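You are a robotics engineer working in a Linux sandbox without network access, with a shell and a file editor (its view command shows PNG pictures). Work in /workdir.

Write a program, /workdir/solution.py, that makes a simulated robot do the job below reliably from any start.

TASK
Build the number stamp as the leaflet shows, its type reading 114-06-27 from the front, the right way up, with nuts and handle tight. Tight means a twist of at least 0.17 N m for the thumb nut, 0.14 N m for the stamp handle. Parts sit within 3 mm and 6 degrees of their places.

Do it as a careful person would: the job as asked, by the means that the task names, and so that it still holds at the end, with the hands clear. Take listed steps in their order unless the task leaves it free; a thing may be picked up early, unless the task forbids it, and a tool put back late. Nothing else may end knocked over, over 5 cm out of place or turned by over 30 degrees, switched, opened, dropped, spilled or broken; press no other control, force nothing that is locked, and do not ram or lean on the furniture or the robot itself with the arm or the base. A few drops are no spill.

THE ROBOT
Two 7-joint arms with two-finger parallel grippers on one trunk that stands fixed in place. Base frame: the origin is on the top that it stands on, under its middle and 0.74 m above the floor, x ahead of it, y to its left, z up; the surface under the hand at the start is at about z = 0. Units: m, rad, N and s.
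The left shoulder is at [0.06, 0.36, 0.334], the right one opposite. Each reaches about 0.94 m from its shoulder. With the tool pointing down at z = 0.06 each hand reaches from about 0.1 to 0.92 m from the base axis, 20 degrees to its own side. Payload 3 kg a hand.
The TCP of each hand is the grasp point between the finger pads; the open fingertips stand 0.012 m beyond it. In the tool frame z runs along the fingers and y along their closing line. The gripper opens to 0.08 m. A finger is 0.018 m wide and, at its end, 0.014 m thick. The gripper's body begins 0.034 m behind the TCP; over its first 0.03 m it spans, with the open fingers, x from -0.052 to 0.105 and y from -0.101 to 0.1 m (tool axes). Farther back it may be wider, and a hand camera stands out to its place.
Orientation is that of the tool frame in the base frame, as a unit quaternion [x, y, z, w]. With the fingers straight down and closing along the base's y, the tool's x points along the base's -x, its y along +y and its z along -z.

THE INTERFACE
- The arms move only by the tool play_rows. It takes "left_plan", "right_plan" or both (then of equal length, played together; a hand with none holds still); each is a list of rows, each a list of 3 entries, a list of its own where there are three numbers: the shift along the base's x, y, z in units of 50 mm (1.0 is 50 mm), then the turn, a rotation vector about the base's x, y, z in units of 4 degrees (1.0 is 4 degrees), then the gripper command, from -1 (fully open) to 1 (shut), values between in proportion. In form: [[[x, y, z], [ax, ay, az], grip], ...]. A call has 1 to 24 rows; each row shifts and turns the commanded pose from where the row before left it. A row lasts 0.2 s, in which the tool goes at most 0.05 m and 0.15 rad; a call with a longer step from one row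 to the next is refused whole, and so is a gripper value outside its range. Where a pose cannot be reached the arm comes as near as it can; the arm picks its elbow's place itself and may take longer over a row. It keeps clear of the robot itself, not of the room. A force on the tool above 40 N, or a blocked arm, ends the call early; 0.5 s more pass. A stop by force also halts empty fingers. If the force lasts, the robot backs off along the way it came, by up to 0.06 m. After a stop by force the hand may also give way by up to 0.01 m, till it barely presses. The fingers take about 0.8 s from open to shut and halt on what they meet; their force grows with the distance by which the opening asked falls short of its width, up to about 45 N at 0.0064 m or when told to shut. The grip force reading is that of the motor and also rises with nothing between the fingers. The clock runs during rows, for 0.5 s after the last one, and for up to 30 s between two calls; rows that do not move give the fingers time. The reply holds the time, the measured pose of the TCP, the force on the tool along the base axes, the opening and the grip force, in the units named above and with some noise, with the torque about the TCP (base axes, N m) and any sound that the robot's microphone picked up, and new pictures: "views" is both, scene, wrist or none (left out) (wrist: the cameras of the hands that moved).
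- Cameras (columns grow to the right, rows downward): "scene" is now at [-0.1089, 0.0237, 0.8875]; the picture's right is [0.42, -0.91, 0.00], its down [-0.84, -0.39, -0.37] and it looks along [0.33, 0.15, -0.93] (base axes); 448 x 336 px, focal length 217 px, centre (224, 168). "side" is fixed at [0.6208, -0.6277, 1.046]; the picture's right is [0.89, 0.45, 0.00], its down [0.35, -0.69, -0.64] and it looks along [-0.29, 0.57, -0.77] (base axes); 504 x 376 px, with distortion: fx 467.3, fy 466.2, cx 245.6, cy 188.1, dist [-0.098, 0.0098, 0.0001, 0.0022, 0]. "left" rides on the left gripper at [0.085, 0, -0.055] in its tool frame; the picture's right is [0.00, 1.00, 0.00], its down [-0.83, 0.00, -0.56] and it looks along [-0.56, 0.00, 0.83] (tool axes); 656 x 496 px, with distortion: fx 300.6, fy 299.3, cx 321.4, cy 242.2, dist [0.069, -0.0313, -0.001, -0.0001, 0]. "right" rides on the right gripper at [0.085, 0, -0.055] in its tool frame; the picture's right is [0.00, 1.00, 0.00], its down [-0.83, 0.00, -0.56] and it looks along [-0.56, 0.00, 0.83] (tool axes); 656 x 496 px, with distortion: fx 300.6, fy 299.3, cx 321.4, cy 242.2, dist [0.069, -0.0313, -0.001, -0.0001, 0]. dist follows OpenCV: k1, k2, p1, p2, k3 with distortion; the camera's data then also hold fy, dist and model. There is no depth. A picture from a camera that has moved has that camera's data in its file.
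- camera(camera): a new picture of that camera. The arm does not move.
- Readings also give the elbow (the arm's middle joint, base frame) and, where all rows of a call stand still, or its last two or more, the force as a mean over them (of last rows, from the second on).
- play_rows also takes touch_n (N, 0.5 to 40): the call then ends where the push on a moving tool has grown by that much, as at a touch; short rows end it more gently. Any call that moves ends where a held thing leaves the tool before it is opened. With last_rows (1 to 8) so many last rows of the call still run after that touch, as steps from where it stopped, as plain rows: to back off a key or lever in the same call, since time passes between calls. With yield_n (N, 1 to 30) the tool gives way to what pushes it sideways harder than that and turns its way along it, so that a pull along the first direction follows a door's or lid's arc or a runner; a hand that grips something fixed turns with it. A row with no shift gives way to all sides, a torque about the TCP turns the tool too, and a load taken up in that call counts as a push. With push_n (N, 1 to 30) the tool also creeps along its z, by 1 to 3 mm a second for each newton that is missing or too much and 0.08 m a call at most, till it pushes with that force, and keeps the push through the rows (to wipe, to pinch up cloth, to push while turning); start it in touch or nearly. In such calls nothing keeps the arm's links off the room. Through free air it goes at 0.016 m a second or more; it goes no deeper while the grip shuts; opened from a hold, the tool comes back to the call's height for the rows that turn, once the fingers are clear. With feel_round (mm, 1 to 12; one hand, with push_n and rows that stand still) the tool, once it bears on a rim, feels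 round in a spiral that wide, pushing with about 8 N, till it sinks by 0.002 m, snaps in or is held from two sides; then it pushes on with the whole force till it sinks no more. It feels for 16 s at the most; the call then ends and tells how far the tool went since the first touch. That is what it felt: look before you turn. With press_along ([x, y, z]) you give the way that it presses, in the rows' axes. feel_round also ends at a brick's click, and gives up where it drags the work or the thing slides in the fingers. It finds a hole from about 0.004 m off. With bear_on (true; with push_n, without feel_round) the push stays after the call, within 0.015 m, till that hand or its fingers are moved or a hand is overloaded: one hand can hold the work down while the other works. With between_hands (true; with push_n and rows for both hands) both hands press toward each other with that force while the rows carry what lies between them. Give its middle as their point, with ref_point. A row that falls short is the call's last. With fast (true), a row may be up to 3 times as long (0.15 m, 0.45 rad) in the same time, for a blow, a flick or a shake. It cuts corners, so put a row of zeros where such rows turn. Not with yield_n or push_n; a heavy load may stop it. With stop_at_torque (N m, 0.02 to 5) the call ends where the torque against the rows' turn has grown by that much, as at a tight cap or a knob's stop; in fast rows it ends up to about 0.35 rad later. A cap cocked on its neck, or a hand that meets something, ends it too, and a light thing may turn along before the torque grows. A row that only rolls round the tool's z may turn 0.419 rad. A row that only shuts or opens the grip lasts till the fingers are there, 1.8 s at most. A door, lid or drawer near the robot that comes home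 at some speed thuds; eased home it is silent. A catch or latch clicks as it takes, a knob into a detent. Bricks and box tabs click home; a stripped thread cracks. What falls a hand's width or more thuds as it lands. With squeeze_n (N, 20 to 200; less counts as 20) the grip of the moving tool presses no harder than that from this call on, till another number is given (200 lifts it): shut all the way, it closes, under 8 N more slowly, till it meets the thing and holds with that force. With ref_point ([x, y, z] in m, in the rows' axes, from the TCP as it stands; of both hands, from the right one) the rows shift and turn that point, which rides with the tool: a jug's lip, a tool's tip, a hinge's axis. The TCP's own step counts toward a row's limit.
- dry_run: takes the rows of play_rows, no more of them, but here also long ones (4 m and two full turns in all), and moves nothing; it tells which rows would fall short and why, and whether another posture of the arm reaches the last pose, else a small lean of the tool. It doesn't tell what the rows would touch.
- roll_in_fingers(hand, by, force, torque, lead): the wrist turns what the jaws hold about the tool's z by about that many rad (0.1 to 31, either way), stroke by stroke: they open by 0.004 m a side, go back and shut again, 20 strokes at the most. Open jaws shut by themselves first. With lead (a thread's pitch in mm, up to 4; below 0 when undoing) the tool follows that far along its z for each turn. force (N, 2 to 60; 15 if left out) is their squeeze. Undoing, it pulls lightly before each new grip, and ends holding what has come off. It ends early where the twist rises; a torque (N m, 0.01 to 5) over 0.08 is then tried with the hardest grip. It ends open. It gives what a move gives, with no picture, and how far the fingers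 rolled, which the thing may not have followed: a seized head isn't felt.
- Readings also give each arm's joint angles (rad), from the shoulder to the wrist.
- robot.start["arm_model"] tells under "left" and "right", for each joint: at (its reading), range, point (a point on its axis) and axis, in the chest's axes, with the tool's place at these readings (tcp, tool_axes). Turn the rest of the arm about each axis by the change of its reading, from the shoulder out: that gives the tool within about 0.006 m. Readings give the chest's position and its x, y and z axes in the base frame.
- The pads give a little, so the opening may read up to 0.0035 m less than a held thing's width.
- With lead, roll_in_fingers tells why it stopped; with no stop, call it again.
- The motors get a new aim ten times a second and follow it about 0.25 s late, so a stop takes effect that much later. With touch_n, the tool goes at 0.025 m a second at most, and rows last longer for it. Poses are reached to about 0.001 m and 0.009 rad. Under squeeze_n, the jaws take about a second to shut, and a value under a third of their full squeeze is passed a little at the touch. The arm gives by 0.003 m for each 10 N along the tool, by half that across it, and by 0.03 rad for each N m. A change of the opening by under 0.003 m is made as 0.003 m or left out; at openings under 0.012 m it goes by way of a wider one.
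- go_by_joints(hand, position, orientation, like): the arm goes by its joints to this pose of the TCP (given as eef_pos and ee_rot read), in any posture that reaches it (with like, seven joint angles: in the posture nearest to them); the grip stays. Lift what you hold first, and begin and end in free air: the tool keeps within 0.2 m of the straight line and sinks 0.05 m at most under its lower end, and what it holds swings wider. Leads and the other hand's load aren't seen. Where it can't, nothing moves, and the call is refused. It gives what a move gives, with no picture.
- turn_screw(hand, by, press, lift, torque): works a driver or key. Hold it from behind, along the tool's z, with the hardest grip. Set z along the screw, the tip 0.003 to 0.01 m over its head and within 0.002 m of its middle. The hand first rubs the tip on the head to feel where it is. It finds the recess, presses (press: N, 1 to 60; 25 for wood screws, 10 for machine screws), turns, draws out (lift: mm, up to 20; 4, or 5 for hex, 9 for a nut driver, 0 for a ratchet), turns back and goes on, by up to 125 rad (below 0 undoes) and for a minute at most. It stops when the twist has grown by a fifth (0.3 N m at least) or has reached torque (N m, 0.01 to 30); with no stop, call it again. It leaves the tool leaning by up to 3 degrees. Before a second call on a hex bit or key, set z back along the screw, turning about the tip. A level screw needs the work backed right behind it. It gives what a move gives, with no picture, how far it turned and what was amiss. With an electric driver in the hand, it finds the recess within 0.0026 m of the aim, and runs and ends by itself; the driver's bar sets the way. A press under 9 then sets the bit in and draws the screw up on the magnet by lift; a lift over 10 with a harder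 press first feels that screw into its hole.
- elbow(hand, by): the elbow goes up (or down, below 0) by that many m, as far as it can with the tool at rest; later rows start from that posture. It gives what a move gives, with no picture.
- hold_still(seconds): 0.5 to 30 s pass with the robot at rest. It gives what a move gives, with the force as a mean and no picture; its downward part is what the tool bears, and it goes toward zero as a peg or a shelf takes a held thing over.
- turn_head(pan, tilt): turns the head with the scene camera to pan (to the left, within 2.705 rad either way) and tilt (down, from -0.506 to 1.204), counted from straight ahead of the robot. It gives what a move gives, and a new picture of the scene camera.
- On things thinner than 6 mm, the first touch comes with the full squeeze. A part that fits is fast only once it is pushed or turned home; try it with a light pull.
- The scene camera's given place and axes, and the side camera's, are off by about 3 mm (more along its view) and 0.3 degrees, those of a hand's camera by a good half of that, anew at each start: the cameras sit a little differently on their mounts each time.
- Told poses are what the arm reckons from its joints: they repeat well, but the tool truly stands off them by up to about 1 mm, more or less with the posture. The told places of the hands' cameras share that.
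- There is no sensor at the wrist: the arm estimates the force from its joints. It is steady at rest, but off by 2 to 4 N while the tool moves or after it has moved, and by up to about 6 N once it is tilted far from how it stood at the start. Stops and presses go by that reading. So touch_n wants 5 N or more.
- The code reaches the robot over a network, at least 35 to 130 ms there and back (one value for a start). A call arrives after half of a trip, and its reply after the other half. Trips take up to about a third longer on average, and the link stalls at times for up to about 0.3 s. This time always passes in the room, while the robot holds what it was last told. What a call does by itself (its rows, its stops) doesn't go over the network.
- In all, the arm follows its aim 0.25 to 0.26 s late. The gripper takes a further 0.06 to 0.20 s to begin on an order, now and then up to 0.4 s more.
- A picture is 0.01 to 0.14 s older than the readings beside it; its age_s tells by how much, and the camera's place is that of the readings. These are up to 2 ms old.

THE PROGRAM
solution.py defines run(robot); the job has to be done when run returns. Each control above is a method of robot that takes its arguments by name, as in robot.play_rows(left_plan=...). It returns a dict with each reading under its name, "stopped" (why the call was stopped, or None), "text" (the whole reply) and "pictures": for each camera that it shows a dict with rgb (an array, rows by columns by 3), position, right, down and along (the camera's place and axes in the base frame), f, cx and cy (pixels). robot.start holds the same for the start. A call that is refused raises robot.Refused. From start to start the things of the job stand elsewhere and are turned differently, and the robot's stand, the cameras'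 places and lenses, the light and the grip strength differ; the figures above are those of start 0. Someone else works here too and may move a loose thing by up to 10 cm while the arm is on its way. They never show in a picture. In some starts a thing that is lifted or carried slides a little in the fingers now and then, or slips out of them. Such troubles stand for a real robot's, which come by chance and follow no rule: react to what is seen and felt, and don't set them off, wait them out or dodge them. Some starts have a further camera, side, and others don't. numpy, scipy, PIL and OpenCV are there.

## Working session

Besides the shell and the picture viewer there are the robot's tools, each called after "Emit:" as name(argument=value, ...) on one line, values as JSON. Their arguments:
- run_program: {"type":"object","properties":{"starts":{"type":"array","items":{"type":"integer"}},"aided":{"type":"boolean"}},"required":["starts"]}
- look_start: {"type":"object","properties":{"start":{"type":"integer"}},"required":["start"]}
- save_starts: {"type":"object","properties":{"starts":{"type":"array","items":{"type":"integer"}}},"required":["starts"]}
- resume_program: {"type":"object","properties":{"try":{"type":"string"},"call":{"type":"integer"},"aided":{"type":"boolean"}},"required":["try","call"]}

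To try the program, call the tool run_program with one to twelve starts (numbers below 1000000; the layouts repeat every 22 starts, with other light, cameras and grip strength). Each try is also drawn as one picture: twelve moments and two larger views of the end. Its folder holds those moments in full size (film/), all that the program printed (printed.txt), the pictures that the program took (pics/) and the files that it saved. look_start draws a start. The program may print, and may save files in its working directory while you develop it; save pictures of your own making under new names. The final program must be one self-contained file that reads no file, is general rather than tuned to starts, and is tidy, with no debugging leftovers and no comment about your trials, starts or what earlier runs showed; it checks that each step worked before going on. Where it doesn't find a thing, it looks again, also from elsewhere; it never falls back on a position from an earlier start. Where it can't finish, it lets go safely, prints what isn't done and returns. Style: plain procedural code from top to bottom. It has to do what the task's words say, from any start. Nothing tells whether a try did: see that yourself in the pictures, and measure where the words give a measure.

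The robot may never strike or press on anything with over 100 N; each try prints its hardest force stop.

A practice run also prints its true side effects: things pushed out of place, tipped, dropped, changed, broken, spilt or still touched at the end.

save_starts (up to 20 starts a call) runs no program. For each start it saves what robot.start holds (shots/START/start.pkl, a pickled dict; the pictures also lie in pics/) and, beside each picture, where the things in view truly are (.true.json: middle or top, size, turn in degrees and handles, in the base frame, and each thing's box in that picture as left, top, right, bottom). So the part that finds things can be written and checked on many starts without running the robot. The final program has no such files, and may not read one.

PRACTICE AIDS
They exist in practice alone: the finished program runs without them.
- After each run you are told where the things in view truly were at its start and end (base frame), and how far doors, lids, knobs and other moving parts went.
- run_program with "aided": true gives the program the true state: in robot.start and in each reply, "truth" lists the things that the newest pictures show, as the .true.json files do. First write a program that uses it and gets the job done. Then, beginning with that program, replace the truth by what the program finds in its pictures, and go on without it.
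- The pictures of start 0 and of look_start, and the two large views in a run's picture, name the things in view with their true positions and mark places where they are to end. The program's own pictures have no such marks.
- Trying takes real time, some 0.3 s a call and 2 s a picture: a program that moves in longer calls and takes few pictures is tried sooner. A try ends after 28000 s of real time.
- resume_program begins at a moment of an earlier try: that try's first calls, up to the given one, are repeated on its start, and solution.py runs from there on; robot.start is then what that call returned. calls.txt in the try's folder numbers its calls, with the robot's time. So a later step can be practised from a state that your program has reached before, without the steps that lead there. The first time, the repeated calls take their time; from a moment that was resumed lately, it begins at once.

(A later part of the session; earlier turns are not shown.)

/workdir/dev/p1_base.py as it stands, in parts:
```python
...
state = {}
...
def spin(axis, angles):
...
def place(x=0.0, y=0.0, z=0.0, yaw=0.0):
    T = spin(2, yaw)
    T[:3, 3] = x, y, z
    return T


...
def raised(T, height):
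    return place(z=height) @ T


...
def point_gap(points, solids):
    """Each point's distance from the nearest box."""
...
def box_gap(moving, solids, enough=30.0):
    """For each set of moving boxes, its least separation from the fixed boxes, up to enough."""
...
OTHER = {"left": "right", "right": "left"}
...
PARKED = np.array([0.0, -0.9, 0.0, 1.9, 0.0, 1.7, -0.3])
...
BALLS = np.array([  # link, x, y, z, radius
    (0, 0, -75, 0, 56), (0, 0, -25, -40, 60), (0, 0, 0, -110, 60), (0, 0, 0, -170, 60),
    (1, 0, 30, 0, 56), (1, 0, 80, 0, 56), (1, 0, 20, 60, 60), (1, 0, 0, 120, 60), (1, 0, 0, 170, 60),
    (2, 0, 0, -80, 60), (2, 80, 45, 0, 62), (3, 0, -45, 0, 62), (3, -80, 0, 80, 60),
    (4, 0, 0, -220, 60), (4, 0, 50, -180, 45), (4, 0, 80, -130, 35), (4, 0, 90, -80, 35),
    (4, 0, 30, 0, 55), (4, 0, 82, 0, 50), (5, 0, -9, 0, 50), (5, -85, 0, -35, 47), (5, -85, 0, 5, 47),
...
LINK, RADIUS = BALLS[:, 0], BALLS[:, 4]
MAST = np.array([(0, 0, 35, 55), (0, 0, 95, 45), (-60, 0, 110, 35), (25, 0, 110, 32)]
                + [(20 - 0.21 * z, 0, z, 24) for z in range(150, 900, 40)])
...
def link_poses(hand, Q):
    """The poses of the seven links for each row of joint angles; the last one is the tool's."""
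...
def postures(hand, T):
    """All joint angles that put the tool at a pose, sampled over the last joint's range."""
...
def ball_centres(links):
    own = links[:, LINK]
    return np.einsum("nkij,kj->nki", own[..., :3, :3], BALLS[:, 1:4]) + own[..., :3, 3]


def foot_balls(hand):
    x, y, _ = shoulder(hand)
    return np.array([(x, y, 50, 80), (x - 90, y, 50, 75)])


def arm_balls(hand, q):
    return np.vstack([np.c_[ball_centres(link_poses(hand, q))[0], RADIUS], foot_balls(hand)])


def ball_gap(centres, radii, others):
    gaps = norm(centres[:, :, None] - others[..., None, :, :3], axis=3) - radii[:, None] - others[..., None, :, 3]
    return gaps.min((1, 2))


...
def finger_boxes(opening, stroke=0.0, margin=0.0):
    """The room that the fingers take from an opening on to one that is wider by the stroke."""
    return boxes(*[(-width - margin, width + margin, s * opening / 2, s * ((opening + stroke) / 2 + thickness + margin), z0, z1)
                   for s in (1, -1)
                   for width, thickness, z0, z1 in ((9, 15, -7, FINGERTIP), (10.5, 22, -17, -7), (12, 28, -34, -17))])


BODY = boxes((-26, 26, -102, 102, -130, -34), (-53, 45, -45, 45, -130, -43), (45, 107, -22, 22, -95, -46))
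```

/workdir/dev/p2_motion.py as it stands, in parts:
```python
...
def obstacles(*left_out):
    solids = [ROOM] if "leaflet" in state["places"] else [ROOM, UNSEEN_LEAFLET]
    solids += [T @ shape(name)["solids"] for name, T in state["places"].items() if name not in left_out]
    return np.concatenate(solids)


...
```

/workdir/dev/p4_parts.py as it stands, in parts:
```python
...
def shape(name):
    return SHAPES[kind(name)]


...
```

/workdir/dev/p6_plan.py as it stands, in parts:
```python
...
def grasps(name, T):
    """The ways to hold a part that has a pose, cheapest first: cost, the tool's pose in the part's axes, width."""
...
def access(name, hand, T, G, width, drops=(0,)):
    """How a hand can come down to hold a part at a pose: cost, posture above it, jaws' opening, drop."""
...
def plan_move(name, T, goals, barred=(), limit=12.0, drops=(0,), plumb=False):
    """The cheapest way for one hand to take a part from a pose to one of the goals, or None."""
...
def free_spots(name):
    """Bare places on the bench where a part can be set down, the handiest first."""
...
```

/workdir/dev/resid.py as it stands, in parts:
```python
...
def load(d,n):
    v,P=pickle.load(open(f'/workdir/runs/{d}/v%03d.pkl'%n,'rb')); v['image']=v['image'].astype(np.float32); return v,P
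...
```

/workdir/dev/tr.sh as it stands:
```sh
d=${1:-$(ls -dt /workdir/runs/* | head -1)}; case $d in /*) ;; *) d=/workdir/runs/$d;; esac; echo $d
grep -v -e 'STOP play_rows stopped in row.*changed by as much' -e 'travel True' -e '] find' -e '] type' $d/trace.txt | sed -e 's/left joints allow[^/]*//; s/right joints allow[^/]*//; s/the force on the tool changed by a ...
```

```bash
cd /workdir/dev; sh tr.sh 020_start13 | grep -v -e 'at grasp' -e '] down' | tail -52 | cut -c1-300; sh tr.sh 020_start15 | grep -v -e 'at grasp' -e '] down'| tail -62 | cut -c1-300
```

```text
[130 170] seated type 3 True [-0.35 0.41 0.41] [-0.86 0.01 0.09] 0.82
[130 170] ===== type 2 - direct left 0.71 [-1. 0. 0. 0. 0. 1. 0. 0. -0. 0. -1. 30.] 36 30 [309.23 33.03 5.]
[146 190] err [-0.32 -0.42 -0.12] [-0.04 -0.27 -0.2]
[149 193] seated type 2 True [-0.4 -0.14 -0.19] [-0.21 -0.03 -0.22] 0.72
[149 193] ===== type 0 0 direct left 1.27 [-1. 0. 0. 0. 0. 1. 0. 0. -0. 0. -1. 30.] 36 30 [280.04 119.77 5.]
[165 212] err [0.27 0.64 -0.02] [-0.38 0.07 0.22]
[168 215] seated type 0 True [1.04 -0.93 -0.28] [0.44 0.08 -0.06] 0.77
[168 215] ===== type 7 6 direct right 2.91 [0.94 -0. 0.34 0. -0. -1. -0. 0. 0.34 0. -0.94 39.35] 36 26 [376.77 7.56 5.]
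[187 241] err [0.48 0.15 0.15] [0.08 -0.28 0.15]
[190 244] seated type 7 True [-0.24 -0.6 -0.09] [0.42 0.24 0.36] 0.98
[190 244] ===== type 8 - direct left 2.5 [-0.98 0. 0.17 0. 0. 1. 0. 0. -0.17 0. -0.98 38.38] 36 26 [385.29 155.05 5.]
[192 247] refused right [1. -0.11 -0.02 2.83 -0.29 0.74 -0.34] [0. -0.9 0. 1.9 0. 1.7 -0.3] [246. -119. 120.] [310. -360. 722.] it found no way there; nothing moved
[210 271] err [0.54 0.08 -0.36] [0.11 -0.01 0.14]
[213 273] seated type 8 True [0.48 0.05 0.14] [-0.54 -0.13 -0.08] 0.72
[213 273] ===== type 9 2 direct left 0.74 [-1. 0. 0. 0. 0. 1. 0. 0. -0. 0. -1. 30.] 36 30 [399.09 111.54 5.]
[229 294] err [0.23 -0.37 -0.14] [0.09 0.39 -0.49]
[232 296] seated type 9 True [-0.06 0.14 0.36] [-0.85 -0.17 -0.41] 1.0
[232 296] ===== type 4 7 direct left 1.53 [-1. 0. 0. 0. 0. 1. 0. 0. -0. 0. -1. 30.] 36 30 [331.86 137.58 5.]
[249 320] err [0.07 -0.84 -0.54] [0.12 -0.09 0.31]
[252 322] seated type 4 True [-0.33 -0.72 0.27] [-1.01 -0.01 0.07] 0.98
[252 322] CHECKPOINT type
[252 322] ===== cover None direct left 4.73 [-0. -1. 0. 0. -1. 0. 0. 0. -0. 0. -1. 20.8] 22 22 [429.2 -313. 0.]
[270 350] err [0.29 -0.16 0.17] [-0.03 0.22 -0.04]
[273 353] seated cover True [0.11 0.52 0.25] [-0.07 -0.69 -0.29] 0.78
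[273 353] CHECKPOINT cover
[273 353] ===== nut 1 None direct left 0.58 [-1. 0. 0. 0. 0. 1. 0. 0. -0. 0. -1. 14.5] 39 39 [364.83 -271.85 0.]
[277 359] colour nut 1 0.54
[279 361] colour nut 1 0.59
[290 375] err [-0.02 -0.34 -1.93] [-0. 0.15 0.15]
[291 375] STOP roll_in_fingers the grip shut on nothing
[291 408] rolled [246.8 3.4 75.7] F [-0.8 -1.4 0.5] M [0.26, -0.11, 0.08] open 0.0 grip 18.2 | fingers rolled: 6.807 / strokes: 3 / stopped: the grip shut on nothing
[293 409] colour nut 1 0.32
[293 409] seated nut 1 False [-1.14 -1.05 0.6] [-0.02 -0.03 -0.] 0.3
[300 418] ===== nut 1 None direct right 0.31 [-0.77 -0.64 0. 0. -0.64 0.77 0. 0. -0. 0. -1. 14.5] 39 39 [230.65 104.58 0.]
[306 431] colour nut 1 0.29
[308 433] colour nut 1 0.25
[319 446] err [-0.67 -0.29 -0.6] [-0.01 -0.29 -0.32]
[320 509] rolled [244. 0.5 84.8] F [0.1 -1.5 0.7] M [0.1, 0.06, 0.06] open 34.8 grip 0.1 | fingers rolled: 16.406 / strokes: 6
[321 509] STOP roll_in_fingers the force on the tool passed its limit at 43 N (the readings are from after the stop); the commanded pose is now the measured one
[321 543] rolled [243.9 1.2 87.4] F [-0.5 -4. 8.9] M [0.35, 0.14, 0.01] open 0.0 grip 27.9 | stops so far: 1, the hardest at 43 N / stopped: the force on the tool passed its limit at 43 N (the readings are from after the stop); the commanded pose is now the measured one / fingers rolled: 3.211 / str
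[323 544] colour nut 1 0.53
[323 544] seated nut 1 True [0.34 -0.48 -0.17] [0.18 -0.16 -0.] 0.57
[323 544] ===== nut 1 None direct left 0.23 [-1. 0. 0. 0. 0. 1. 0. 0. -0. 0. -1. 14.5] 39 39 [246.42 -0.43 56.31]
[329 554] colour nut 1 0.42
[331 555] colour nut 1 0.4
[342 567] err [-0.09 -0.5 1.94] [0.03 0.23 -0.01]
[343 567] STOP roll_in_fingers the grip shut on nothing
[343 586] rolled [244.7 3.3 77.4] F [-1.2 -0.2 0.1] M [0.06, -0.03, -0.01] open 0.0 grip 20.4 | stops so far: 1, the hardest at 43 N / fingers rolled: 2.845 / strokes: 2 / stopped: the grip shut on nothing
[345 587] colour nut 1 0.03
[345 587] seated nut 1 False [0.43 -2.19 0.36] [0.22 0.24 -0.] 0.37
[382 645] no plan nut 1 [1. 0. 0. 517.5 0. 1. 0. -433.98 0. 0. 1. 0.]
[382 645] RESULT the nuts are not both tight, and the handle is not fitted
[15 18] mount left [-1.32 -0.84 -0.9] 0.9762803
[30 33] mount right [0.51 1.21 -0.64] 0.9843022
[40 53] CHECKPOINT survey
[40 53] ===== frame None direct right 0.66 [1. -0. -0. 0. -0. -1. 0. 0. -0. 0. -1. 19.5] 48 48 [477.94 -456.37 0.]
[40 53] refused left [-0.02 -0.14 0.11 2.78 0.8 0.88 0.64] [0. -0.9 0. 1.9 0. 1.7 -0.3] [383. 262. 152.] [310. 360. 722.] it found no way there; nothing moved
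[48 67] colour frame 0.42
[50 69] colour frame 0.43
[62 85] err [0.15 -0.59 0.14] [-0.19 0.23 0.05]
[65 88] colour frame 0.4
[65 88] seated frame True [0.32 -0.06 0.25] [0. -0.43 -0.] 0.83
[65 88] CHECKPOINT frame
[65 88] ===== type 5 1 direct right 0.42 [1. -0. -0. 0. -0. -1. 0. 0. -0. 0. -1. 30.] 36 36 [354.16 191.69 5.]
[83 109] err [0.49 0.56 -0.38] [-0.27 -0.11 -0.04]
[86 111] seated type 5 True [0.32 0.89 0.03] [0.7 0.17 -0.1] 0.95
[86 111] ===== type 10 1 direct left 0.78 [-1. 0. 0. 0. 0. 1. 0. 0. -0. 0. -1. 30.] 36 30 [393.8 131.97 5.]
[104 136] err [-0.24 -0.57 -0.3] [0.25 -0.31 -0.17]
[107 139] seated type 10 True [-0.18 -0.76 -0.88] [-0.27 -0.04 -0.08] 1.0
[107 139] ===== type 3 4 direct right 1.08 [1. -0. -0. 0. -0. -1. 0. 0. -0. 0. -1. 30.] 36 26 [274.35 120.07 5.]
[127 166] err [0.84 0.48 -0.29] [0.18 0.32 0.01]
[130 168] seated type 3 True [0.45 0.15 1.13] [0.84 0.13 0.41] 0.86
[130 168] ===== type 2 - direct right 1.26 [1. -0. -0. 0. -0. -1. 0. 0. -0. 0. -1. 30.] 36 26 [287.28 163.91 5.]
[148 191] err [0.08 -0.3 -0.26] [-0.33 -0.15 -0.18]
[151 193] seated type 2 True [0.27 0.24 0.13] [0.7 -0. 0.11] 0.94
[151 193] ===== type 0 0 direct right 1.34 [1. -0. -0. 0. -0. -1. 0. 0. -0. 0. -1. 30.] 36 30 [314.63 251.18 5.]
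[155 200] ===== type 0 0 direct right 1.44 [1. -0. -0. 0. -0. -1. 0. 0. -0. 0. -1. 30.] 36 30 [312.19 251.82 5.]
[171 222] err [0.37 -0.15 -0.41] [0.1 -0.1 -0.03]
[174 224] seated type 0 True [0.58 -0.59 0.36] [0.85 0.01 -0.17] 0.95
[174 224] ===== type 7 6 direct right 2.83 [0.94 -0. 0.34 0. -0. -1. -0. 0. 0.34 0. -0.94 39.35] 36 26 [327.9 104.25 5.]
[191 245] err [0.18 -0.14 12.1] [-0.3 -0.14 0.13]
[197 251] err [0.18 -0.39 0.05] [0.1 -0.01 -0.02]
[200 253] seated type 7 True [-0.21 -0.06 0.74] [0.53 0.12 -0.25] 0.89
[200 253] ===== type 8 - relay left 0.84 [-0.98 0. -0.17 0. 0. 1. 0. 0. 0.17 0. -0.98 31.38] 36 36 [420.31 219.86 5.]
[218 285] ===== type 8 - direct left 0.99 [-1. 0. 0. 0. 0. 1. 0. 0. -0. 0. -1. 30.] 36 26 [380.36 -19.56 0.]
[234 303] err [0.2 -0.64 -0.62] [0.1 0.1 -0.15]
[237 305] seated type 8 True [0.09 -0.53 -0.74] [-0.32 -0.02 -0.15] 1.0
[237 305] ===== type 9 2 direct left 1.04 [-1. 0. 0. 0. 0. 1. 0. 0. -0. 0. -1. 30.] 36 26 [407.88 175.54 5.]
[253 325] err [0.66 -0.01 -0.27] [-0.18 0.12 -0.02]
[256 327] seated type 9 True [1.37 -0.28 -0.36] [-0.13 -0.05 0.06] 0.94
[256 327] ===== type 4 7 direct left 1.22 [-1. 0. 0. 0. 0. 1. 0. 0. -0. 0. -1. 30.] 36 30 [367.05 235.83 5.]
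[272 347] err [-0.32 -0.65 -0.5] [-0.06 0.04 -0.07]
[275 350] seated type 4 True [-1.54 -0.19 -0.25] [-0.24 -0.14 0.33] 0.91
[275 350] CHECKPOINT type
[275 350] ===== cover None relay left 2.69 [-1. 0. 0. 75. 0. 1. 0. 0. -0. 0. -1. 12.5] 46 46 [226.6 -201.17 3.78]
[293 377] ===== cover None direct left 1.43 [-1. 0. 0. 50. 0. 1. 0. 0. -0. 0. -1. 12.5] 46 46 [360.04 -100.11 0.]
[314 399] err [-0.33 -0.28 0.19] [-0.21 -0.01 -0.12]
[317 401] seated cover True [0.01 0.36 0.47] [0.23 -0.12 -0.18] 0.9
[317 401] CHECKPOINT cover
[317 401] ===== nut 1 None direct left 0.93 [-1. 0. 0. 0. 0. 1. 0. 0. -0. 0. -1. 14.5] 39 39 [358.65 -320.35 0.]
[321 407] colour nut 1 0.29
[323 409] colour nut 1 0.24
[334 423] err [0.38 -0.6 -0.7] [0.04 -0.02 -0.05]
[335 486] rolled [244. 51. 76.] F [0. -0.9 -0.2] M [0.27, 0.19, -0.05] open 34.9 grip 0.1 | fingers rolled: 19.199 / strokes: 7
[336 545] rolled [245.3 50.7 76.6] F [-1.4 -0.4 -0.2] M [0.27, -0.01, -0.04] open 34.9 grip 0.0 | fingers rolled: 15.708 / strokes: 6
[337 613] rolled [245.7 51.2 79.6] F [-0.8 -1.4 -1.4] M [0.34, 0.07, -0.06] open 34.7 grip 0.0 | fingers rolled: 15.708 / strokes: 6
[338 613] STOP roll_in_fingers the twist at the wrist rose to the torque asked for
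[338 662] rolled [245.3 50.1 81.3] F [-2.5 -0.8 1.] M [0.25, -0.12, -0.01] open 34.4 grip 0.0 | fingers rolled: 6.353 / strokes: 5 / stopped: the twist at the wrist rose to the torque asked for
[340 662] colour nut 1 0.66
[340 662] seated nut 1 False [-1.19 -2.46 -1.85] [0.71 -0.31 0.] 0.93
[363 692] no plan nut 1 [1. 0. 0. 10.56 0. 1. 0. 442.04 0. 0. 1. 0.]
[389 741] no plan nut 1 [1. 0. 0. 268.31 0. 1. 0. 91.85 0. 0. 1. 0.]
[411 796] no plan nut 1 [1. 0. 0. 18.09 0. 1. 0. -274.67 0. 0. 1. 0.]
[411 796] RESULT the nuts are not both tight, and the handle is not fitted
```

```bash
cd /workdir/dev; head -c 1500 e2.py; echo ------; head -c 1500 e3.py; echo -----; head -c 1200 e4.py; echo ----; for r in 004_start8 005_start3 006_start20; do echo == $r; grep -i -e 'short' -e 'too near' -e 'close to' /workdir/runs/$r/printed.txt | cut -c1-330 | awk 'NR%7==1' | head -8; done
```

```text
def dry(h, p, Rm):
    p0, R0 = pose(h)
    d = np.array(p) - p0; w = Rot.from_matrix(Rm @ R0.T).as_rotvec()
    n = 12
    r = S['robot'].dry_run(**{h + '_plan': [[list(d / n / 0.05), list(w / n / np.radians(4)), -1]] * n})
    print('DRY', h, p, {k: v for k, v in r.items() if k not in ('truth', 'pictures')})
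def goj(h, p, Rm, like=None):
    kw = {} if like is None else {'like': like}
    try:
        r = S['robot'].go_by_joints(hand=h, position=list(p), orientation=list(Rot.from_matrix(Rm).as_quat()), **kw)
        S['r'] = r
        print('GO', h, p, r['clock'], r[h + '_eef_pos'], r[h + '_joint angles'], r['stopped'], r['text'].split('\n')[0], r['text'].split('\n')[-1])
    except S['robot'].Refused as e:
        print('REFUSED', h, p, e)
def run(robot):
    init(robot)
    move('right', [0.4, -0.5, 0.35])
    goj('right', [0.15, -0.72, 0.35], rz(-1.3) @ DOWN)
    move('left', [0.35, 0.1, 0.35])
    move('left', [0.25, -0.1, 0.2])
    for yaw in [0, 0.7, -0.7, -1.57, 1.57, 3.14]:
        for p in [[0.15, -0.245, 0.03], [0.11, -0.24, 0.03], [0.047, -0.24, 0.03], [0.23, -0.38, 0.03], [0.1, -0.117, 0.015]]:
            dry('left', p, rz(yaw) @ DOWN)
    goj('left', [0.15, -0.245, 0.1], rz(-0.7) @ DOWN)
    r = robot.camera(camera='scene'); r = robot.camera(camera='side'); r = robot.camera(camera='left')
    goj('left', [0.3, 0.2, 0.2], DOWN)
    goj('left', [0.172, 0.512, 0.1], rz(0.6) @ DOWN)
    goj('left', [0.172, 0.512, 0.06], rz(0.6 - 1.57) @ DOWN)
    r = robot.camera(------
import time
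def goj(h, p, Rm, like=None):
    kw = {} if like is None else {'like': like}
    try:
        r = S['robot'].go_by_joints(hand=h, position=list(p), orientation=list(Rot.from_matrix(Rm).as_quat()), **kw)
        S['r'] = r
        return True
    except S['robot'].Refused as e:
        print('REFUSED', h, p, e); return False
LOG = []
def probe(h, a, b, Rm):
    sg = 1 if h == 'left' else -1
    move(h, a + [0, 0, 0.0], Rm)
    p, Rn = pose(h)
    if np.linalg.norm(p - a) > 0.004: 
        print('start not reached', a, p)
    d = np.array(b) - p
    rows = [[list(d / 24 / 0.05), [0, 0, 0], -1]] * 24
    t = S['robot'].dry_run(**{h + '_plan': rows})['text']
    r = play(h, rows)
    LOG.append(dict(h=h, a=a, b=b, R=Rm, dry=t, text=r['text'], ql=r['left_joint angles'], qr=r['right_joint angles'], p=r[h + '_eef_pos']))
    print(h, a.round(3), np.round(b, 3), r[h + '_eef_pos'], t[t.find('('):][:70], [k for k in r if 'short' in k or 'reach' in k])
    move(h, a)
def run(robot):
    init(robot); t0 = time.time()
    move('right', [0.4, -0.5, 0.35])
    move('right', [0.15, -0.72, 0.35], rz(-1.3) @ DOWN)
    move('left', [0.35, 0.0, 0.35])
    move('left', [0.3, -0.15, 0.2])
    B = np.array([0.06, -0.36, 0])
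    for z in [0.05, 0.12]:
      for ang in [0.5, 1.0]:
        u = np.array([np.cos(ang), np.sin(ang), 0])
        for yaw in [0, 0.8, 1.57, -0.8, -1.57]:
            for tilt in [0, 0.5]:
                Rm = Rot.from_rotvec(np.cross([0, 0, 1], u) * tilt).as_matri-----
def pick_q(h, p, Rm):
    Q = postures(h, np.array(p), Rm)
    if not len(Q): return None
    F = link_frames(h, Q)
    marg = np.minimum(Q - Q_LO, Q_HI - Q)
    cost = 2 * np.abs(F[3][1][:, 2, 1]) + (np.maximum(0.5 - marg, 0) ** 2).sum(1) * 8 + 0.1 * np.abs(Q[:, 2]) + 0.15 * np.linalg.norm(Q - S['r'][h + '_joint angles'], axis=1) - 3 * F[3][0][:, 2]
    return Q[cost.argmin()]
def goj(h, p, Rm):
    q = pick_q(h, p, Rm)
    if q is None: print('no ik', p); return False
    t = S['r']['clock']; q0 = np.array(S['r'][h + '_joint angles'])
    try:
        r = S['robot'].go_by_joints(hand=h, position=list(p), orientation=list(Rot.from_matrix(Rm).as_quat()), like=list(q))
        S['r'] = r
        print('GO %.1fs dq %.2f' % (r['clock'] - t, np.abs(q - q0).max()), q.round(2), (r[h + '_joint angles'] - q).round(2), ((r[h + '_eef_pos'] - np.array(p)) * 1000).round(1), r['stopped'])
        return True
    except S['robot'].Refused as e:
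        print('REFUSED', h, p, q.round(2), e); return False
def run(robot):
    init(robot)
    move('left', [0.35, 0.5, 0.35])
    move('right', pose('right')[0] + [-0.05, 0, 0.1])
    h = 'right'
    goj(h, [0.33, -0.15, 0.2], DOWN)
    for d in [[0, 0,----
== 004_start8
== 005_start3
DRY left [0.15, -0.245, 0.03] {'stopped': None, 'text': 'left hand would fall short: row 10, 11, 12 (row 10: the arm would meet the other arm; short by 0.017 m and 0.0 rad; no clear posture reaches the last pose from here)', 'left hand would fall short': 'row 10, 11, 12 (row 10: the arm would meet the other arm; short by 0.017 m
DRY left [0.23, -0.38, 0.03] {'stopped': None, 'text': "left hand would fall short: row 8, 9, 10, 11, 12 (row 8: the arm would meet the robot's body; short by 0.024 m and 0.052 rad; no clear posture reaches the last pose from here; it does with the tool turned by [-0.262, 0.017, 0.0] rad about the base axes)", 'left hand would f
DRY left [0.11, -0.24, 0.03] {'stopped': None, 'text': 'left hand would fall short: row 9, 10, 11, 12 (row 9: the arm would meet the other arm; short by 0.02 m and 0.122 rad; no clear posture reaches the last pose from here; it does with the tool turned by [-0.524, 0.0, 0.0] rad about the base axes)', 'left hand would fall short
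DRY left [0.1, -0.117, 0.015] {'stopped': None, 'text': "left hand would fall short: row 10, 11, 12 (row 10: the arm would meet the robot's body; short by 0.016 m and 0.105 rad; another posture of the arm reaches the last pose)", 'left hand would fall short': "row 10, 11, 12 (row 10: the arm would meet the robot's body; short by
== 006_start20
left [ 0.306 -0.226  0.05 ] [ 0.13  -0.322  0.05 ] [0.2592, -0.2517, 0.0495] (row 7: the arm would meet the other arm; short by 0.006 m and 0.0 rad ['left hand out of reach, approached as far as the arm can']
left [ 0.306 -0.226  0.065] [ 0.13  -0.322  0.065] [0.225, -0.2705, 0.0653] (row 12: the arm would meet the other arm; short by 0.008 m and 0.0 ra ['left hand out of reach, approached as far as the arm can']
left [ 0.211 -0.124  0.05 ] [ 0.103 -0.293  0.05 ] [0.2108, -0.1244, 0.0516] (row 1: the arm would meet the robot's body; short by 0.008 m and 0.0  ['left hand out of reach, approached as far as the arm can']
left [ 0.306 -0.226  0.135] [ 0.13  -0.322  0.135] [0.2241, -0.2706, 0.1356] (row 12: the arm would meet the other arm; short by 0.006 m and 0.0 ra ['left hand out of reach, approached as far as the arm can']
left [ 0.306 -0.226  0.12 ] [ 0.13  -0.322  0.12 ] [0.2907, -0.2347, 0.12] (row 3: the arm would meet the other arm; short by 0.008 m and 0.0 rad ['left hand out of reach, approached as far as the arm can']
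left [ 0.211 -0.124  0.135] [ 0.103 -0.293  0.135] [0.1639, -0.1989, 0.1349] (row 11: the arm would meet the other arm; short by 0.004 m and 0.0 ra ['left hand out of reach, approached as far as the arm can']
left [ 0.219 -0.022  0.05 ] [ 0.02  -0.002  0.05 ] [0.1552, -0.016, 0.0503] (row 8: the arm would meet the robot's body; short by 0.003 m and 0.0  ['left hand out of reach, approached as far as the arm can']
left [ 0.168 -0.142  0.15 ] [ 0.015 -0.013  0.15 ] [0.0321, -0.0251, 0.1501] (row 22: the arm would meet the robot's body; short by 0.003 m and 0.0 ['left hand out of reach, approached as far as the arm can']
```

```bash
cd /workdir/dev; python - <<'E'
import re
L=[l for l in open('/workdir/runs/005_start3/printed.txt') if l.startswith(('DRY','GO','REF'))]
for i,l in enumerate(L):
    l=l.split("', 'left hand")[0].split('", \'left hand')[0]
    l=re.sub(r"\{'stopped': None, 'text': .","",l).replace('left hand would fall short: ','').replace('the arm would meet','meet').replace('posture reaches the last pose from here','').replace(' rad about the base axes','').replace('it does with the tool turned by','TURN')
    print([0, 0.7, -0.7, -1.57, 1.57, 3.14][i//5] if i<30 else '',l[:190].strip())
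E
ls /workdir/runs/006_start20; tail -c 900 e3.py
```

```text
0 GO right [0.15, -0.72, 0.35] 5.1 [0.1511, -0.7197, 0.3499] [-0.665, -0.681, -0.578, 2.559, -0.38, 1.204, 0.305] None clock: 5.1 head pan, tilt: [-0.037, 1.225]
0 DRY left [0.15, -0.245, 0.03] row 10, 11, 12 (row 10: meet the other arm; short by 0.017 m and 0.0 rad; no clear )
0 DRY left [0.11, -0.24, 0.03] row 9, 10, 11, 12 (row 9: meet the other arm; short by 0.022 m and 0.0 rad; no clear )
0 DRY left [0.047, -0.24, 0.03] row 7, 8, 9, 10, 11, 12 (row 7: meet the robot's body; short by 0.009 m and 0.0 rad; no clear )
0 DRY left [0.23, -0.38, 0.03] row 8, 9, 10, 11, 12 (row 8: meet the robot's body; short by 0.011 m and 0.0 rad; no clear )
0.7 DRY left [0.1, -0.117, 0.015] every row is in reach', 'every row is in reach': ''}
0.7 DRY left [0.15, -0.245, 0.03] row 9, 10, 11, 12 (row 9: meet the robot's body; short by 0.015 m and 0.052 rad; no clear )
0.7 DRY left [0.11, -0.24, 0.03] row 9, 10, 11, 12 (row 9: meet the other arm; short by 0.02 m and 0.052 rad; no clear )
0.7 DRY left [0.047, -0.24, 0.03] row 8, 9, 10, 11, 12 (row 8: meet the other arm; short by 0.025 m and 0.052 rad; no clear )
0.7 DRY left [0.23, -0.38, 0.03] row 8, 9, 10, 11, 12 (row 8: meet the robot's body; short by 0.024 m and 0.052 rad; no clear ; TURN [-0.262, 0.017, 0.0])
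-0.7 DRY left [0.1, -0.117, 0.015] row 12 (row 12: meet the robot's body; short by 0.017 m and 0.052 rad; another posture of the arm reaches the last pose)
-0.7 DRY left [0.15, -0.245, 0.03] row 9, 10, 11, 12 (row 9: meet the robot's body; short by 0.02 m and 0.052 rad; no clear )
-0.7 DRY left [0.11, -0.24, 0.03] row 8, 9, 10, 11, 12 (row 8: meet the robot's body; short by 0.016 m and 0.052 rad; no clear )
-0.7 DRY left [0.047, -0.24, 0.03] row 7, 8, 9, 10, 11, 12 (row 7: meet the robot's body; short by 0.016 m and 0.035 rad; no clear )
-0.7 DRY left [0.23, -0.38, 0.03] row 11, 12 (row 11: meet the robot's body; short by 0.018 m and 0.035 rad; no clear ; TURN [-0.192, 0.175, 0.0])
-1.57 DRY left [0.1, -0.117, 0.015] every row is in reach', 'every row is in reach': ''}
-1.57 DRY left [0.15, -0.245, 0.03] row 9, 10, 11, 12 (row 9: meet the robot's body; short by 0.005 m and 0.035 rad; no clear ; TURN [-0.262, 0.0, 0.0])
-1.57 DRY left [0.11, -0.24, 0.03] row 9, 10, 11, 12 (row 9: meet the other arm; short by 0.02 m and 0.122 rad; no clear ; TURN [-0.524, 0.0, 0.0])
-1.57 DRY left [0.047, -0.24, 0.03] row 7, 8, 9, 10, 11, 12 (row 7: meet the other arm; short by 0.003 m and 0.017 rad; no clear )
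-1.57 DRY left [0.23, -0.38, 0.03] row 7, 8, 9, 10, 11, 12 (row 7: meet the robot's body; short by 0.003 m and 0.017 rad; no clear )
1.57 DRY left [0.1, -0.117, 0.015] every row is in reach', 'every row is in reach': ''}
1.57 DRY left [0.15, -0.245, 0.03] row 8, 9, 10, 11, 12 (row 8: meet the robot's body; short by 0.005 m and 0.035 rad; no clear ; TURN [-0.367, 0.367, 0.0])
1.57 DRY left [0.11, -0.24, 0.03] row 8, 9, 10, 11, 12 (row 8: meet the robot's body; short by 0.015 m and 0.087 rad; no clear )
1.57 DRY left [0.047, -0.24, 0.03] row 7, 8, 9, 10, 11, 12 (row 7: meet the other arm; short by 0.004 m and 0.017 rad; no clear )
1.57 DRY left [0.23, -0.38, 0.03] row 6, 7, 8, 9, 10, 11, 12 (row 6: meet the other arm; short by 0.005 m and 0.017 rad; no clear )
3.14 DRY left [0.1, -0.117, 0.015] row 10, 11, 12 (row 10: meet the robot's body; short by 0.016 m and 0.105 rad; another posture of the arm reaches the last pose)
3.14 DRY left [0.15, -0.245, 0.03] row 6, 7, 8, 9, 10, 11, 12 (row 6: meet the robot's body; short by 0.017 m and 0.209 rad; no clear )
3.14 DRY left [0.11, -0.24, 0.03] row 6, 7, 8, 9, 10, 11, 12 (row 6: meet the robot's body; short by 0.02 m and 0.227 rad; no clear )
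3.14 DRY left [0.047, -0.24, 0.03] row 5, 6, 7, 8, 9, 10, 11, 12 (row 5: meet the robot's body; short by 0.003 m and 0.035 rad; no clear )
3.14 DRY left [0.23, -0.38, 0.03] row 5, 6, 7, 8, 9, 10, 11, 12 (row 5: meet the other arm; short by 0.024 m and 0.227 rad; another posture of the arm reaches the last pose)
 DRY left [0.1, -0.117, 0.015] row 6, 7, 8, 9, 10, 11, 12 (row 6: meet the robot's body; short by 0.012 m and 0.157 rad; another posture of the arm reaches the last pose)
 REFUSED left [0.15, -0.245, 0.1] it found no way there; nothing moved
 GO left [0.3, 0.2, 0.2] 13.9 [0.3002, 0.2, 0.1999] [-0.394, -1.21, 1.171, 2.936, 1.108, 1.293, -0.195] None clock: 13.9 head pan, tilt: [-0.037, 1.225]
 REFUSED left [0.172, 0.512, 0.1] it found no way there; nothing moved
 REFUSED left [0.172, 0.512, 0.06] it found no way there; nothing moved
calls.txt
film
film.png
log.pkl
pics
printed.txt
solution.py
ang in [-0.1, -0.7]:
        u = np.array([np.cos(ang), np.sin(ang), 0])
        for yaw in [0, -0.8, -1.57]:
            probe('left', 0.22 * u + [0, 0, z], 0.02 * u + [0, 0, z], rz(yaw) @ DOWN)
    move('left', [0.3, 0.0, 0.3], DOWN); move('left', [0.35, 0.5, 0.3], DOWN); move('left', [0.15, 0.72, 0.35], rz(1.3) @ DOWN)
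    move('right', [0.4, -0.5, 0.3], DOWN); move('right', [0.35, -0.2, 0.2], DOWN)
    for z in [0.05]:
      for ang in [0.7, 0.1]:
        u = np.array([np.cos(ang), np.sin(ang), 0])
        for yaw in [0, 0.8, 1.57, -0.8, -1.57]:
            for tilt in [0, 0.3, 0.6]:
                Rm = Rot.from_rotvec(np.cross([0, 0, 1], u) * tilt).as_matrix() @ rz(yaw + ang) @ DOWN
                probe('right', B + 0.3 * u + [0, 0, z + 0.05 * tilt], B + 0.08 * u + [0, 0, z + 0.05 * tilt], Rm)
    pickle.dump(LOG, open('log.pkl', 'wb'))
    print(LOG[3]['text'], time.time() - t0)
```

```bash
cd /workdir/dev; cat > t31.py <<'E'
from lib import *
def parts(hand,Q,solids):
    centres = ball_centres(link_poses(hand, Q))
    outer, inner, arm = LINK >= 4, LINK <= 1, (LINK >= 2) & (BALLS[:, 3] < -100) | (LINK >= 2) & (LINK <= 5)
    own = np.concatenate([centres[:, inner], np.broadcast_to(RADIUS[inner, None], (len(centres), inner.sum(), 1))], 2)
    return np.array([ball_gap(centres[:, ~inner], RADIUS[~inner], arm_balls(OTHER[hand], PARKED)) - 62,
        ball_gap(centres[:, ~inner], RADIUS[~inner], MAST) - 20,
        ball_gap(centres[:, outer], RADIUS[outer], own) - 28,
        ball_gap(centres[:, outer], RADIUS[outer], foot_balls(hand)) - 15,
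        (np.minimum(point_gap(centres[:, arm], solids), centres[:, arm, 2]) - RADIUS[arm]).min(1) - 15])
if __name__=='__main__':
    n=int(sys.argv[1]); name=sys.argv[2]
    P,state['bench'],_=pickle.load(open(f'/tmp/places{n}.pkl','rb')); state['places']=P
    for k in sys.argv[3:]: del P[k]
    T=P[name]; solids=obstacles(name); print(T[:3,3])
    for cost,G,width in grasps(name,T):
        tool=T@G; path = np.array([raised(tool, lift) for lift in (0, 15, 30)])[:, None]
        fg=box_gap(path@finger_boxes(width,6,1),solids).min(); bg=box_gap(path@BODY,np.concatenate([solids,T@shape(name)['solids']])).min()
        if fg<0 or bg<0: continue
        out=''
        for hand in OTHER:
            Q=postures(hand,tool)
            if len(Q): R=parts(hand,Q,solids); k=R.min(0).argmax(); out+=f' {hand[0]} n{len(Q)} {R[:,k].round()} {"%.1f"%access(name,hand,T,G,width)["cost"]}'
        print('%.1f w%d z%.0f'%(cost,width,G[2,3]),'toolx',tool[:3,0].round(1),'z',tool[:3,2].round(1),'f%.0f b%.0f'%(fg,bg),out)
E
python t31.py 2 'type 2' 'type 3' 'type 5' 'type 10' | head -70
```

```text
[212.94 366.31   5.  ]
0.0 w20 z30 toolx [-0.  1. -0.] z [ 0. -0. -1.] f7 b28  l n30 [505. 291. -33. -35.  48.] inf r n33 [-82.  97. 200. 437.  48.] inf
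0.0 w20 z30 toolx [ 0. -1. -0.] z [-0.  0. -1.] f7 b28  l n44 [484. 255. -33. -35.  48.] inf r n47 [-82.  74. 199. 438.  48.] inf
0.4 w20 z31 toolx [-0.   1.   0.2] z [-0.   0.2 -1. ] f7 b24  l n76 [334. 183. -32. -35.  49.] inf r n37 [-82.  59. 192. 428.  49.] inf
0.4 w20 z31 toolx [-0.   1.  -0.2] z [ 0.  -0.2 -1. ] f7 b24  l n72 [541. 301. -30. -33.  48.] inf r n29 [-80. 144. 203. 419.  48.] inf
0.4 w20 z31 toolx [ 0.  -1.   0.2] z [ 0.  -0.2 -1. ] f7 b24  l n100 [489. 267. -30. -33.  48.] inf r n36 [-80. 140. 203. 422.  48.] inf
0.4 w20 z31 toolx [ 0.  -1.  -0.2] z [-0.   0.2 -1. ] f7 b24  l n96 [448. 246. -32. -35.  49.] inf r n55 [-82. 174. 196. 403.  49.] inf
0.8 w20 z37 toolx [-0.  1. -0.] z [ 0. -0. -1.] f9 b30  l n24 [504. 292. -34. -31.  55.] inf r n33 [-78. 109. 199. 438.  55.] inf
0.8 w20 z37 toolx [ 0. -1. -0.] z [-0.  0. -1.] f9 b30  l n41 [388. 241. -34. -31.  55.] inf r n50 [-78.  96. 199. 439.  55.] inf
0.9 w20 z32 toolx [-0.   0.9  0.3] z [-0.   0.3 -0.9] f7 b19  l n114 [352. 208. -27. -34.  44.] inf r n40 [-81. 125. 187. 411.  44.] inf
0.9 w20 z32 toolx [-0.   0.9 -0.3] z [ 0.  -0.3 -0.9] f7 b9  l n87 [562. 310. -23. -32.  48.] inf
0.9 w20 z32 toolx [ 0.  -0.9  0.3] z [ 0.  -0.3 -0.9] f7 b19  l n109 [497. 281. -23. -32.  48.] inf
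0.9 w20 z32 toolx [ 0.  -0.9 -0.3] z [-0.   0.3 -0.9] f7 b19  l n118 [298. 150. -27. -34.  44.] inf r n62 [-81. 149. 189. 402.  44.] inf
1.2 w20 z38 toolx [-0.   1.   0.2] z [-0.   0.2 -1. ] f11 b30  l n72 [405. 261. -34. -31.  56.] inf r n37 [-78. 169. 194. 420.  56.] inf
1.2 w20 z38 toolx [-0.   1.  -0.2] z [ 0.  -0.2 -1. ] f9 b30  l n70 [540. 302. -31. -30.  55.] inf r n29 [-78. 145. 203. 422.  55.] inf
1.2 w20 z38 toolx [ 0.  -1.   0.2] z [ 0.  -0.2 -1. ] f9 b30  l n96 [486. 269. -31. -30.  55.] inf r n36 [-77. 153. 203. 411.  55.] inf
1.2 w20 z38 toolx [ 0.  -1.  -0.2] z [-0.   0.2 -1. ] f11 b30  l n88 [435. 247. -34. -31.  56.] inf r n55 [-78. 115. 193. 428.  56.] inf
1.5 w14 z30 toolx [-1. -0. -0.] z [ 0.  0. -1.] f6 b28  l n28 [400. 254. -19. -41.  49.] inf r n45 [-88. 130. 200. 433.  49.] inf
1.5 w14 z30 toolx [ 1.  0. -0.] z [-0. -0. -1.] f6 b28  l n45 [403. 259.  18.  24.  49.] inf r n45 [-39. 187. 201. 404.  49.] inf
1.6 w20 z33 toolx [-0.   0.9  0.5] z [-0.   0.5 -0.9] f6 b13  l n116 [232. 103. -19. -34.  37.] inf r n60 [-81. 128. 186. 376.  37.] inf
1.6 w20 z33 toolx [ 0.  -0.9  0.5] z [ 0.  -0.5 -0.9] f6 b13  l n98 [509. 294. -13. -30.  43.] inf
1.6 w20 z33 toolx [ 0.  -0.9 -0.5] z [-0.   0.5 -0.9] f6 b13  l n115 [241. 113. -19. -34.  37.] inf r n78 [-81. 128. 187. 325.  37.] inf
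1.7 w20 z39 toolx [-0.   0.9  0.3] z [-0.   0.3 -0.9] f10 b26  l n106 [336. 193. -29. -31.  51.] inf r n41 [-78. 127. 186. 413.  51.] inf
1.7 w20 z39 toolx [-0.   0.9 -0.3] z [ 0.  -0.3 -0.9] f9 b15  l n84 [560. 311. -24. -28.  55.] inf
1.7 w20 z39 toolx [ 0.  -0.9  0.3] z [ 0.  -0.3 -0.9] f9 b26  l n107 [495. 281. -24. -28.  55.] inf
1.7 w20 z39 toolx [ 0.  -0.9 -0.3] z [-0.   0.3 -0.9] f10 b26  l n112 [301. 163. -29. -31.  51.] inf r n62 [-78. 132. 186. 413.  51.] inf
1.9 w14 z31 toolx [-1.  -0.   0.2] z [-0.2 -0.  -1. ] f7 b24  l n99 [395. 248. -19. -23.  49.] inf r n44 [-70. 142. 201. 432.  49.] inf
1.9 w14 z31 toolx [-1.  -0.  -0.2] z [ 0.2  0.  -1. ] f6 b27  r n49 [-103.   69.  199.  437.   49.] inf
1.9 w14 z31 toolx [1.  0.  0.2] z [ 0.2  0.  -1. ] f6 b27  r n47 [-52. 167. 200. 420.  49.] inf
1.9 w14 z31 toolx [ 1.   0.  -0.2] z [-0.2 -0.  -1. ] f7 b22  l n120 [469. 267.  42.  37.  49.] 2.3 r n42 [-26. 206. 202. 402.  49.] inf
2.3 w14 z37 toolx [-1. -0. -0.] z [ 0.  0. -1.] f8 b30  l n26 [401. 260. -24. -37.  56.] inf r n45 [-84. 188. 201. 411.  56.] inf
2.3 w14 z37 toolx [ 1.  0. -0.] z [-0. -0. -1.] f8 b30  l n41 [476. 262.  19.  27.  56.] inf r n45 [-42. 188. 201. 407.  56.] inf
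2.4 w20 z33 toolx [-0.   0.8  0.6] z [-0.   0.6 -0.8] f6 b6  l n75 [169.  31.  -8. -34.  28.] inf r n224 [-81. 101. 202. 439.  28.] inf
2.4 w20 z33 toolx [ 0.  -0.8  0.6] z [ 0.  -0.6 -0.8] f6 b6  l n67 [522. 309.  -1. -29.  29.] inf
2.4 w20 z33 toolx [ 0.  -0.8 -0.6] z [-0.   0.6 -0.8] f6 b2  l n75 [153.  -1.  -8. -34.  28.] inf r n246 [-81. 115. 181. 388.  28.] inf
2.4 w20 z40 toolx [-0.   0.9  0.5] z [-0.   0.5 -0.9] f10 b20  l n113 [253. 119. -21. -31.  44.] inf r n62 [-78. 125. 184. 384.  44.] inf
2.4 w20 z40 toolx [-0.   0.9 -0.5] z [ 0.  -0.5 -0.9] f9 b0  l n89 [541. 314. -15. -27.  50.] inf
2.4 w20 z40 toolx [ 0.  -0.9  0.5] z [ 0.  -0.5 -0.9] f9 b20  l n96 [506. 295. -15. -27.  50.] inf
2.4 w20 z40 toolx [ 0.  -0.9 -0.5] z [-0.   0.5 -0.9] f10 b20  l n113 [225.  89. -21. -31.  44.] inf r n79 [-78. 121. 182. 392.  44.] inf
2.4 w14 z32 toolx [-0.9 -0.   0.3] z [-0.3 -0.  -0.9] f7 b19  l n51 [406. 265. -13.  -5.  46.] inf r n44 [-52. 146. 202. 431.  46.] inf
2.4 w14 z32 toolx [-0.9 -0.  -0.3] z [ 0.3  0.  -0.9] f6 b27  r n50 [-114.  121.  199.  425.   48.] inf
2.4 w14 z32 toolx [0.9 0.  0.3] z [ 0.3  0.  -0.9] f6 b27  r n49 [-87. 148. 200. 392.  48.] inf
2.4 w14 z32 toolx [ 0.9  0.  -0.3] z [-0.3 -0.  -0.9] f7 b14  l n82 [450. 273.  54.  43.  46.] inf r n44 [ -4. 183. 203. 386.  46.] inf
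2.7 w14 z38 toolx [-1.  -0.   0.2] z [-0.2 -0.  -1. ] f8 b30  l n100 [424. 268. -23. -19.  56.] inf r n44 [-66. 153. 201. 432.  56.] inf
2.7 w14 z38 toolx [-1.  -0.  -0.2] z [ 0.2  0.  -1. ] f7 b30  r n49 [-99. 132. 199. 434.  56.] inf
2.7 w14 z38 toolx [1.  0.  0.2] z [ 0.2  0.  -1. ] f7 b30  r n47 [-53. 167. 200. 422.  56.] inf
2.7 w14 z38 toolx [ 1.   0.  -0.2] z [-0.2 -0.  -1. ] f8 b29  l n126 [448. 268.  40.  39.  56.] 2.8 r n44 [-23. 185. 202. 386.  56.] inf
3.1 w14 z33 toolx [-0.9 -0.   0.5] z [-0.5 -0.  -0.9] f6 b8  l n28 [496. 278.  -1.  13.  38.] 4.0 r n36 [-35.  73. 203. 439.  38.] inf
3.1 w14 z33 toolx [-0.9 -0.  -0.5] z [ 0.5  0.  -0.9] f6 b25  r n47 [-128.  122.  199.  378.   47.] inf
3.1 w14 z33 toolx [0.9 0.  0.5] z [ 0.5  0.  -0.9] f6 b25  r n53 [-128.  108.  200.  418.   47.] inf
3.1 w14 z33 toolx [ 0.9  0.  -0.5] z [-0.5 -0.  -0.9] f6 b8  l n14 [496. 278.  27.  44.  38.] 3.2 r n39 [ -3. 169. 203. 420.  38.] 2.8
3.2 w20 z40 toolx [-0.   0.8  0.6] z [-0.   0.6 -0.8] f10 b13  l n74 [168.  21. -10. -31.  35.] inf r n217 [-78. 128. 199. 429.  35.] inf
3.2 w20 z40 toolx [ 0.  -0.8  0.6] z [ 0.  -0.6 -0.8] f9 b12  l n62 [520. 310.  -3. -26.  35.] inf
3.2 w20 z40 toolx [ 0.  -0.8 -0.6] z [-0.   0.6 -0.8] f10 b7  l n73 [157.   1. -10. -31.  35.] inf r n234 [-78. 109. 202. 439.  35.] inf
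3.2 w14 z39 toolx [-0.9 -0.   0.3] z [-0.3 -0.  -0.9] f7 b26  l n45 [406. 269. -15.  -0.  53.] inf r n43 [-49. 147. 202. 434.  53.] inf
3.2 w14 z39 toolx [-0.9 -0.  -0.3] z [ 0.3  0.  -0.9] f6 b30  r n50 [-112.   89.  199.  435.   55.] inf
3.2 w14 z39 toolx [0.9 0.  0.3] z [ 0.3  0.  -0.9] f6 b30  r n54 [-89. 151. 200. 417.  55.] inf
3.2 w14 z39 toolx [ 0.9  0.  -0.3] z [-0.3 -0.  -0.9] f7 b15  l n77 [418. 274.  52.  43.  53.] inf r n44 [ -4. 190. 203. 391.  53.] inf
3.9 w14 z33 toolx [-0.8 -0.  -0.6] z [ 0.6  0.  -0.8] f6 b24  r n41 [-164.  -43.  199.  358.   45.] inf
3.9 w14 z33 toolx [0.8 0.  0.6] z [ 0.6  0.  -0.8] f6 b24  r n53 [-164.  -37.  199.  352.   45.] inf
3.9 w14 z40 toolx [-0.9 -0.   0.5] z [-0.5 -0.  -0.9] f7 b15  l n26 [494. 279.  -3.  17.  45.] 3.9 r n36 [-37. 192. 203. 412.  45.] inf
3.9 w14 z40 toolx [-0.9 -0.  -0.5] z [ 0.5  0.  -0.9] f6 b30  r n47 [-123.   80.  199.  426.   53.] inf
3.9 w14 z40 toolx [0.9 0.  0.5] z [ 0.5  0.  -0.9] f6 b30  r n53 [-123.  139.  199.  394.   53.] inf
3.9 w14 z40 toolx [ 0.9  0.  -0.5] z [-0.5 -0.  -0.9] f7 b14  l n12 [494. 279.  24.  44.  45.] 2.9 r n41 [ -3. 194. 203. 398.  45.] 2.3
4.1 w20 z40 toolx [-0.   0.6  0.8] z [-0.   0.8 -0.6] f10 b6  l n24 [186.  83.   1. -31.  17.] inf r n240 [-78. 176. 197. 419.  26.] inf
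4.1 w20 z40 toolx [ 0.  -0.6  0.8] z [ 0.  -0.8 -0.6] f9 b4  l n20 [536. 316.   6. -26.  20.] inf
4.7 w14 z40 toolx [-0.8 -0.   0.6] z [-0.6 -0.  -0.8] f7 b3  l n107 [502. 284.  12.  34.  34.] inf r n34 [-22. 163. 202. 388.  34.] inf
4.7 w14 z40 toolx [-0.8 -0.  -0.6] z [ 0.6  0.  -0.8] f6 b30  r n43 [-161.    6.  199.  424.   51.] inf
4.7 w14 z40 toolx [0.8 0.  0.6] z [ 0.6  0.  -0.8] f6 b30  r n55 [-161.  125.  200.  396.   51.] inf
4.8 w14 z33 toolx [0.6 0.  0.8] z [ 0.8  0.  -0.6] f6 b23  l n4 [ 475.  226. -126.  -52.   44.] inf r n53 [-163.   40.  201.  410.   44.] inf
```

```bash
cd /workdir/dev; ls /workdir/runs/020_start2/v*.pkl | tail -1; cat > t32.py <<'E'
from lib import *
st=pickle.load(open('/workdir/runs/020_start2/state_frame.pkl','rb')); state.update(st)
f=sorted(glob.glob('/workdir/runs/020_start2/v*.pkl'))[-1]; v,P=pickle.load(open(f,'rb')); state['places']=P
print({k:T[:3,3].round() for k,T in P.items()})
name='type 2'; T=state['places'][name]=st['places'][name]
goals=[P['frame']@place(-18,0,-2)]
t0=time.time()
for cost,G,w in grasps(name,T):
    for h in OTHER:
        a=access(name,h,T,G,w)
        if a['cost']<99: print(round(cost,1),h,w,(T@G)[:3,2].round(1),round(a['cost'],1), round(access(name,h,goals[0],G,w)['cost'],1))
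for s in free_spots(name):
    print(s[:2,3],[ (round(p['cost'],1) if p else None) for yaw in np.radians(range(0,360,60)) for p in [plan_move(name,s@spin(2,yaw),goals,limit=5)]], (plan_move(name,T,[s@spin(2,y) for y in np.radians(range(0,360,30))]) or {}).get('cost'))
print(time.time()-t0)
E
python t32.py
```

```text
/workdir/runs/020_start2/v050.pkl
{'leaflet': array([561., 206.,   0.]), 'jig': array([245.,  99.,   0.]), 'rack': array([268., 391.,   0.]), 'rest': array([ 289., -121.,    0.]), 'cover': array([294., -71.,  12.]), 'handle': array([ 248., -327.,    0.]), 'nut 1': array([399., -74.,   0.]), 'nut 2': array([ 489., -129.,    0.]), 'type 0': array([211., 459.,   5.]), 'type 1': array([211., 413.,   5.]), 'type 4': array([267., 460.,   5.]), 'type 6': array([270., 368.,   5.]), 'type 7': array([270., 322.,   5.]), 'type 8': array([323., 461.,   5.]), 'type 9': array([324., 415.,   5.]), 'type 11': array([325., 323.,   5.]), 'frame': array([246., 100.,  17.]), 'type 5': array([246., 171.,  15.]), 'type 10': array([246., 152.,  15.]), 'type 3': array([246., 134.,  15.])}
1.9 left 14 [-0.2 -0.  -1. ] 2.3 inf
2.7 left 14 [-0.2 -0.  -1. ] 3.2 inf
3.1 left 14 [-0.5 -0.  -0.9] 4.1 inf
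3.1 left 14 [-0.5 -0.  -0.9] 3.2 inf
3.1 right 14 [-0.5 -0.  -0.9] 2.7 inf
3.9 left 14 [-0.5 -0.  -0.9] 4.1 inf
3.9 left 14 [-0.5 -0.  -0.9] 2.8 inf
3.9 right 14 [-0.5 -0.  -0.9] 2.3 inf
[360. 120.] [None, None, None, None, None, None] 4.365190791847818
[ 400. -160.] [None, None, None, None, None, None] 4.476796254328952
[360. 200.] [None, None, None, None, None, None] 4.506189229562214
[380.   0.] [None, None, None, None, None, None] 4.3601336896125495
[ 380. -240.] [None, None, None, None, None, None] 4.5771673242798645
[ 460. -220.] [None, None, None, None, None, None] 4.640494634307031
[ 340. -300.] [None, None, None, None, None, None] 4.659124988612063
[ 420. -300.] [None, None, None, None, None, None] 4.663515791258809
116.69708704948425
```

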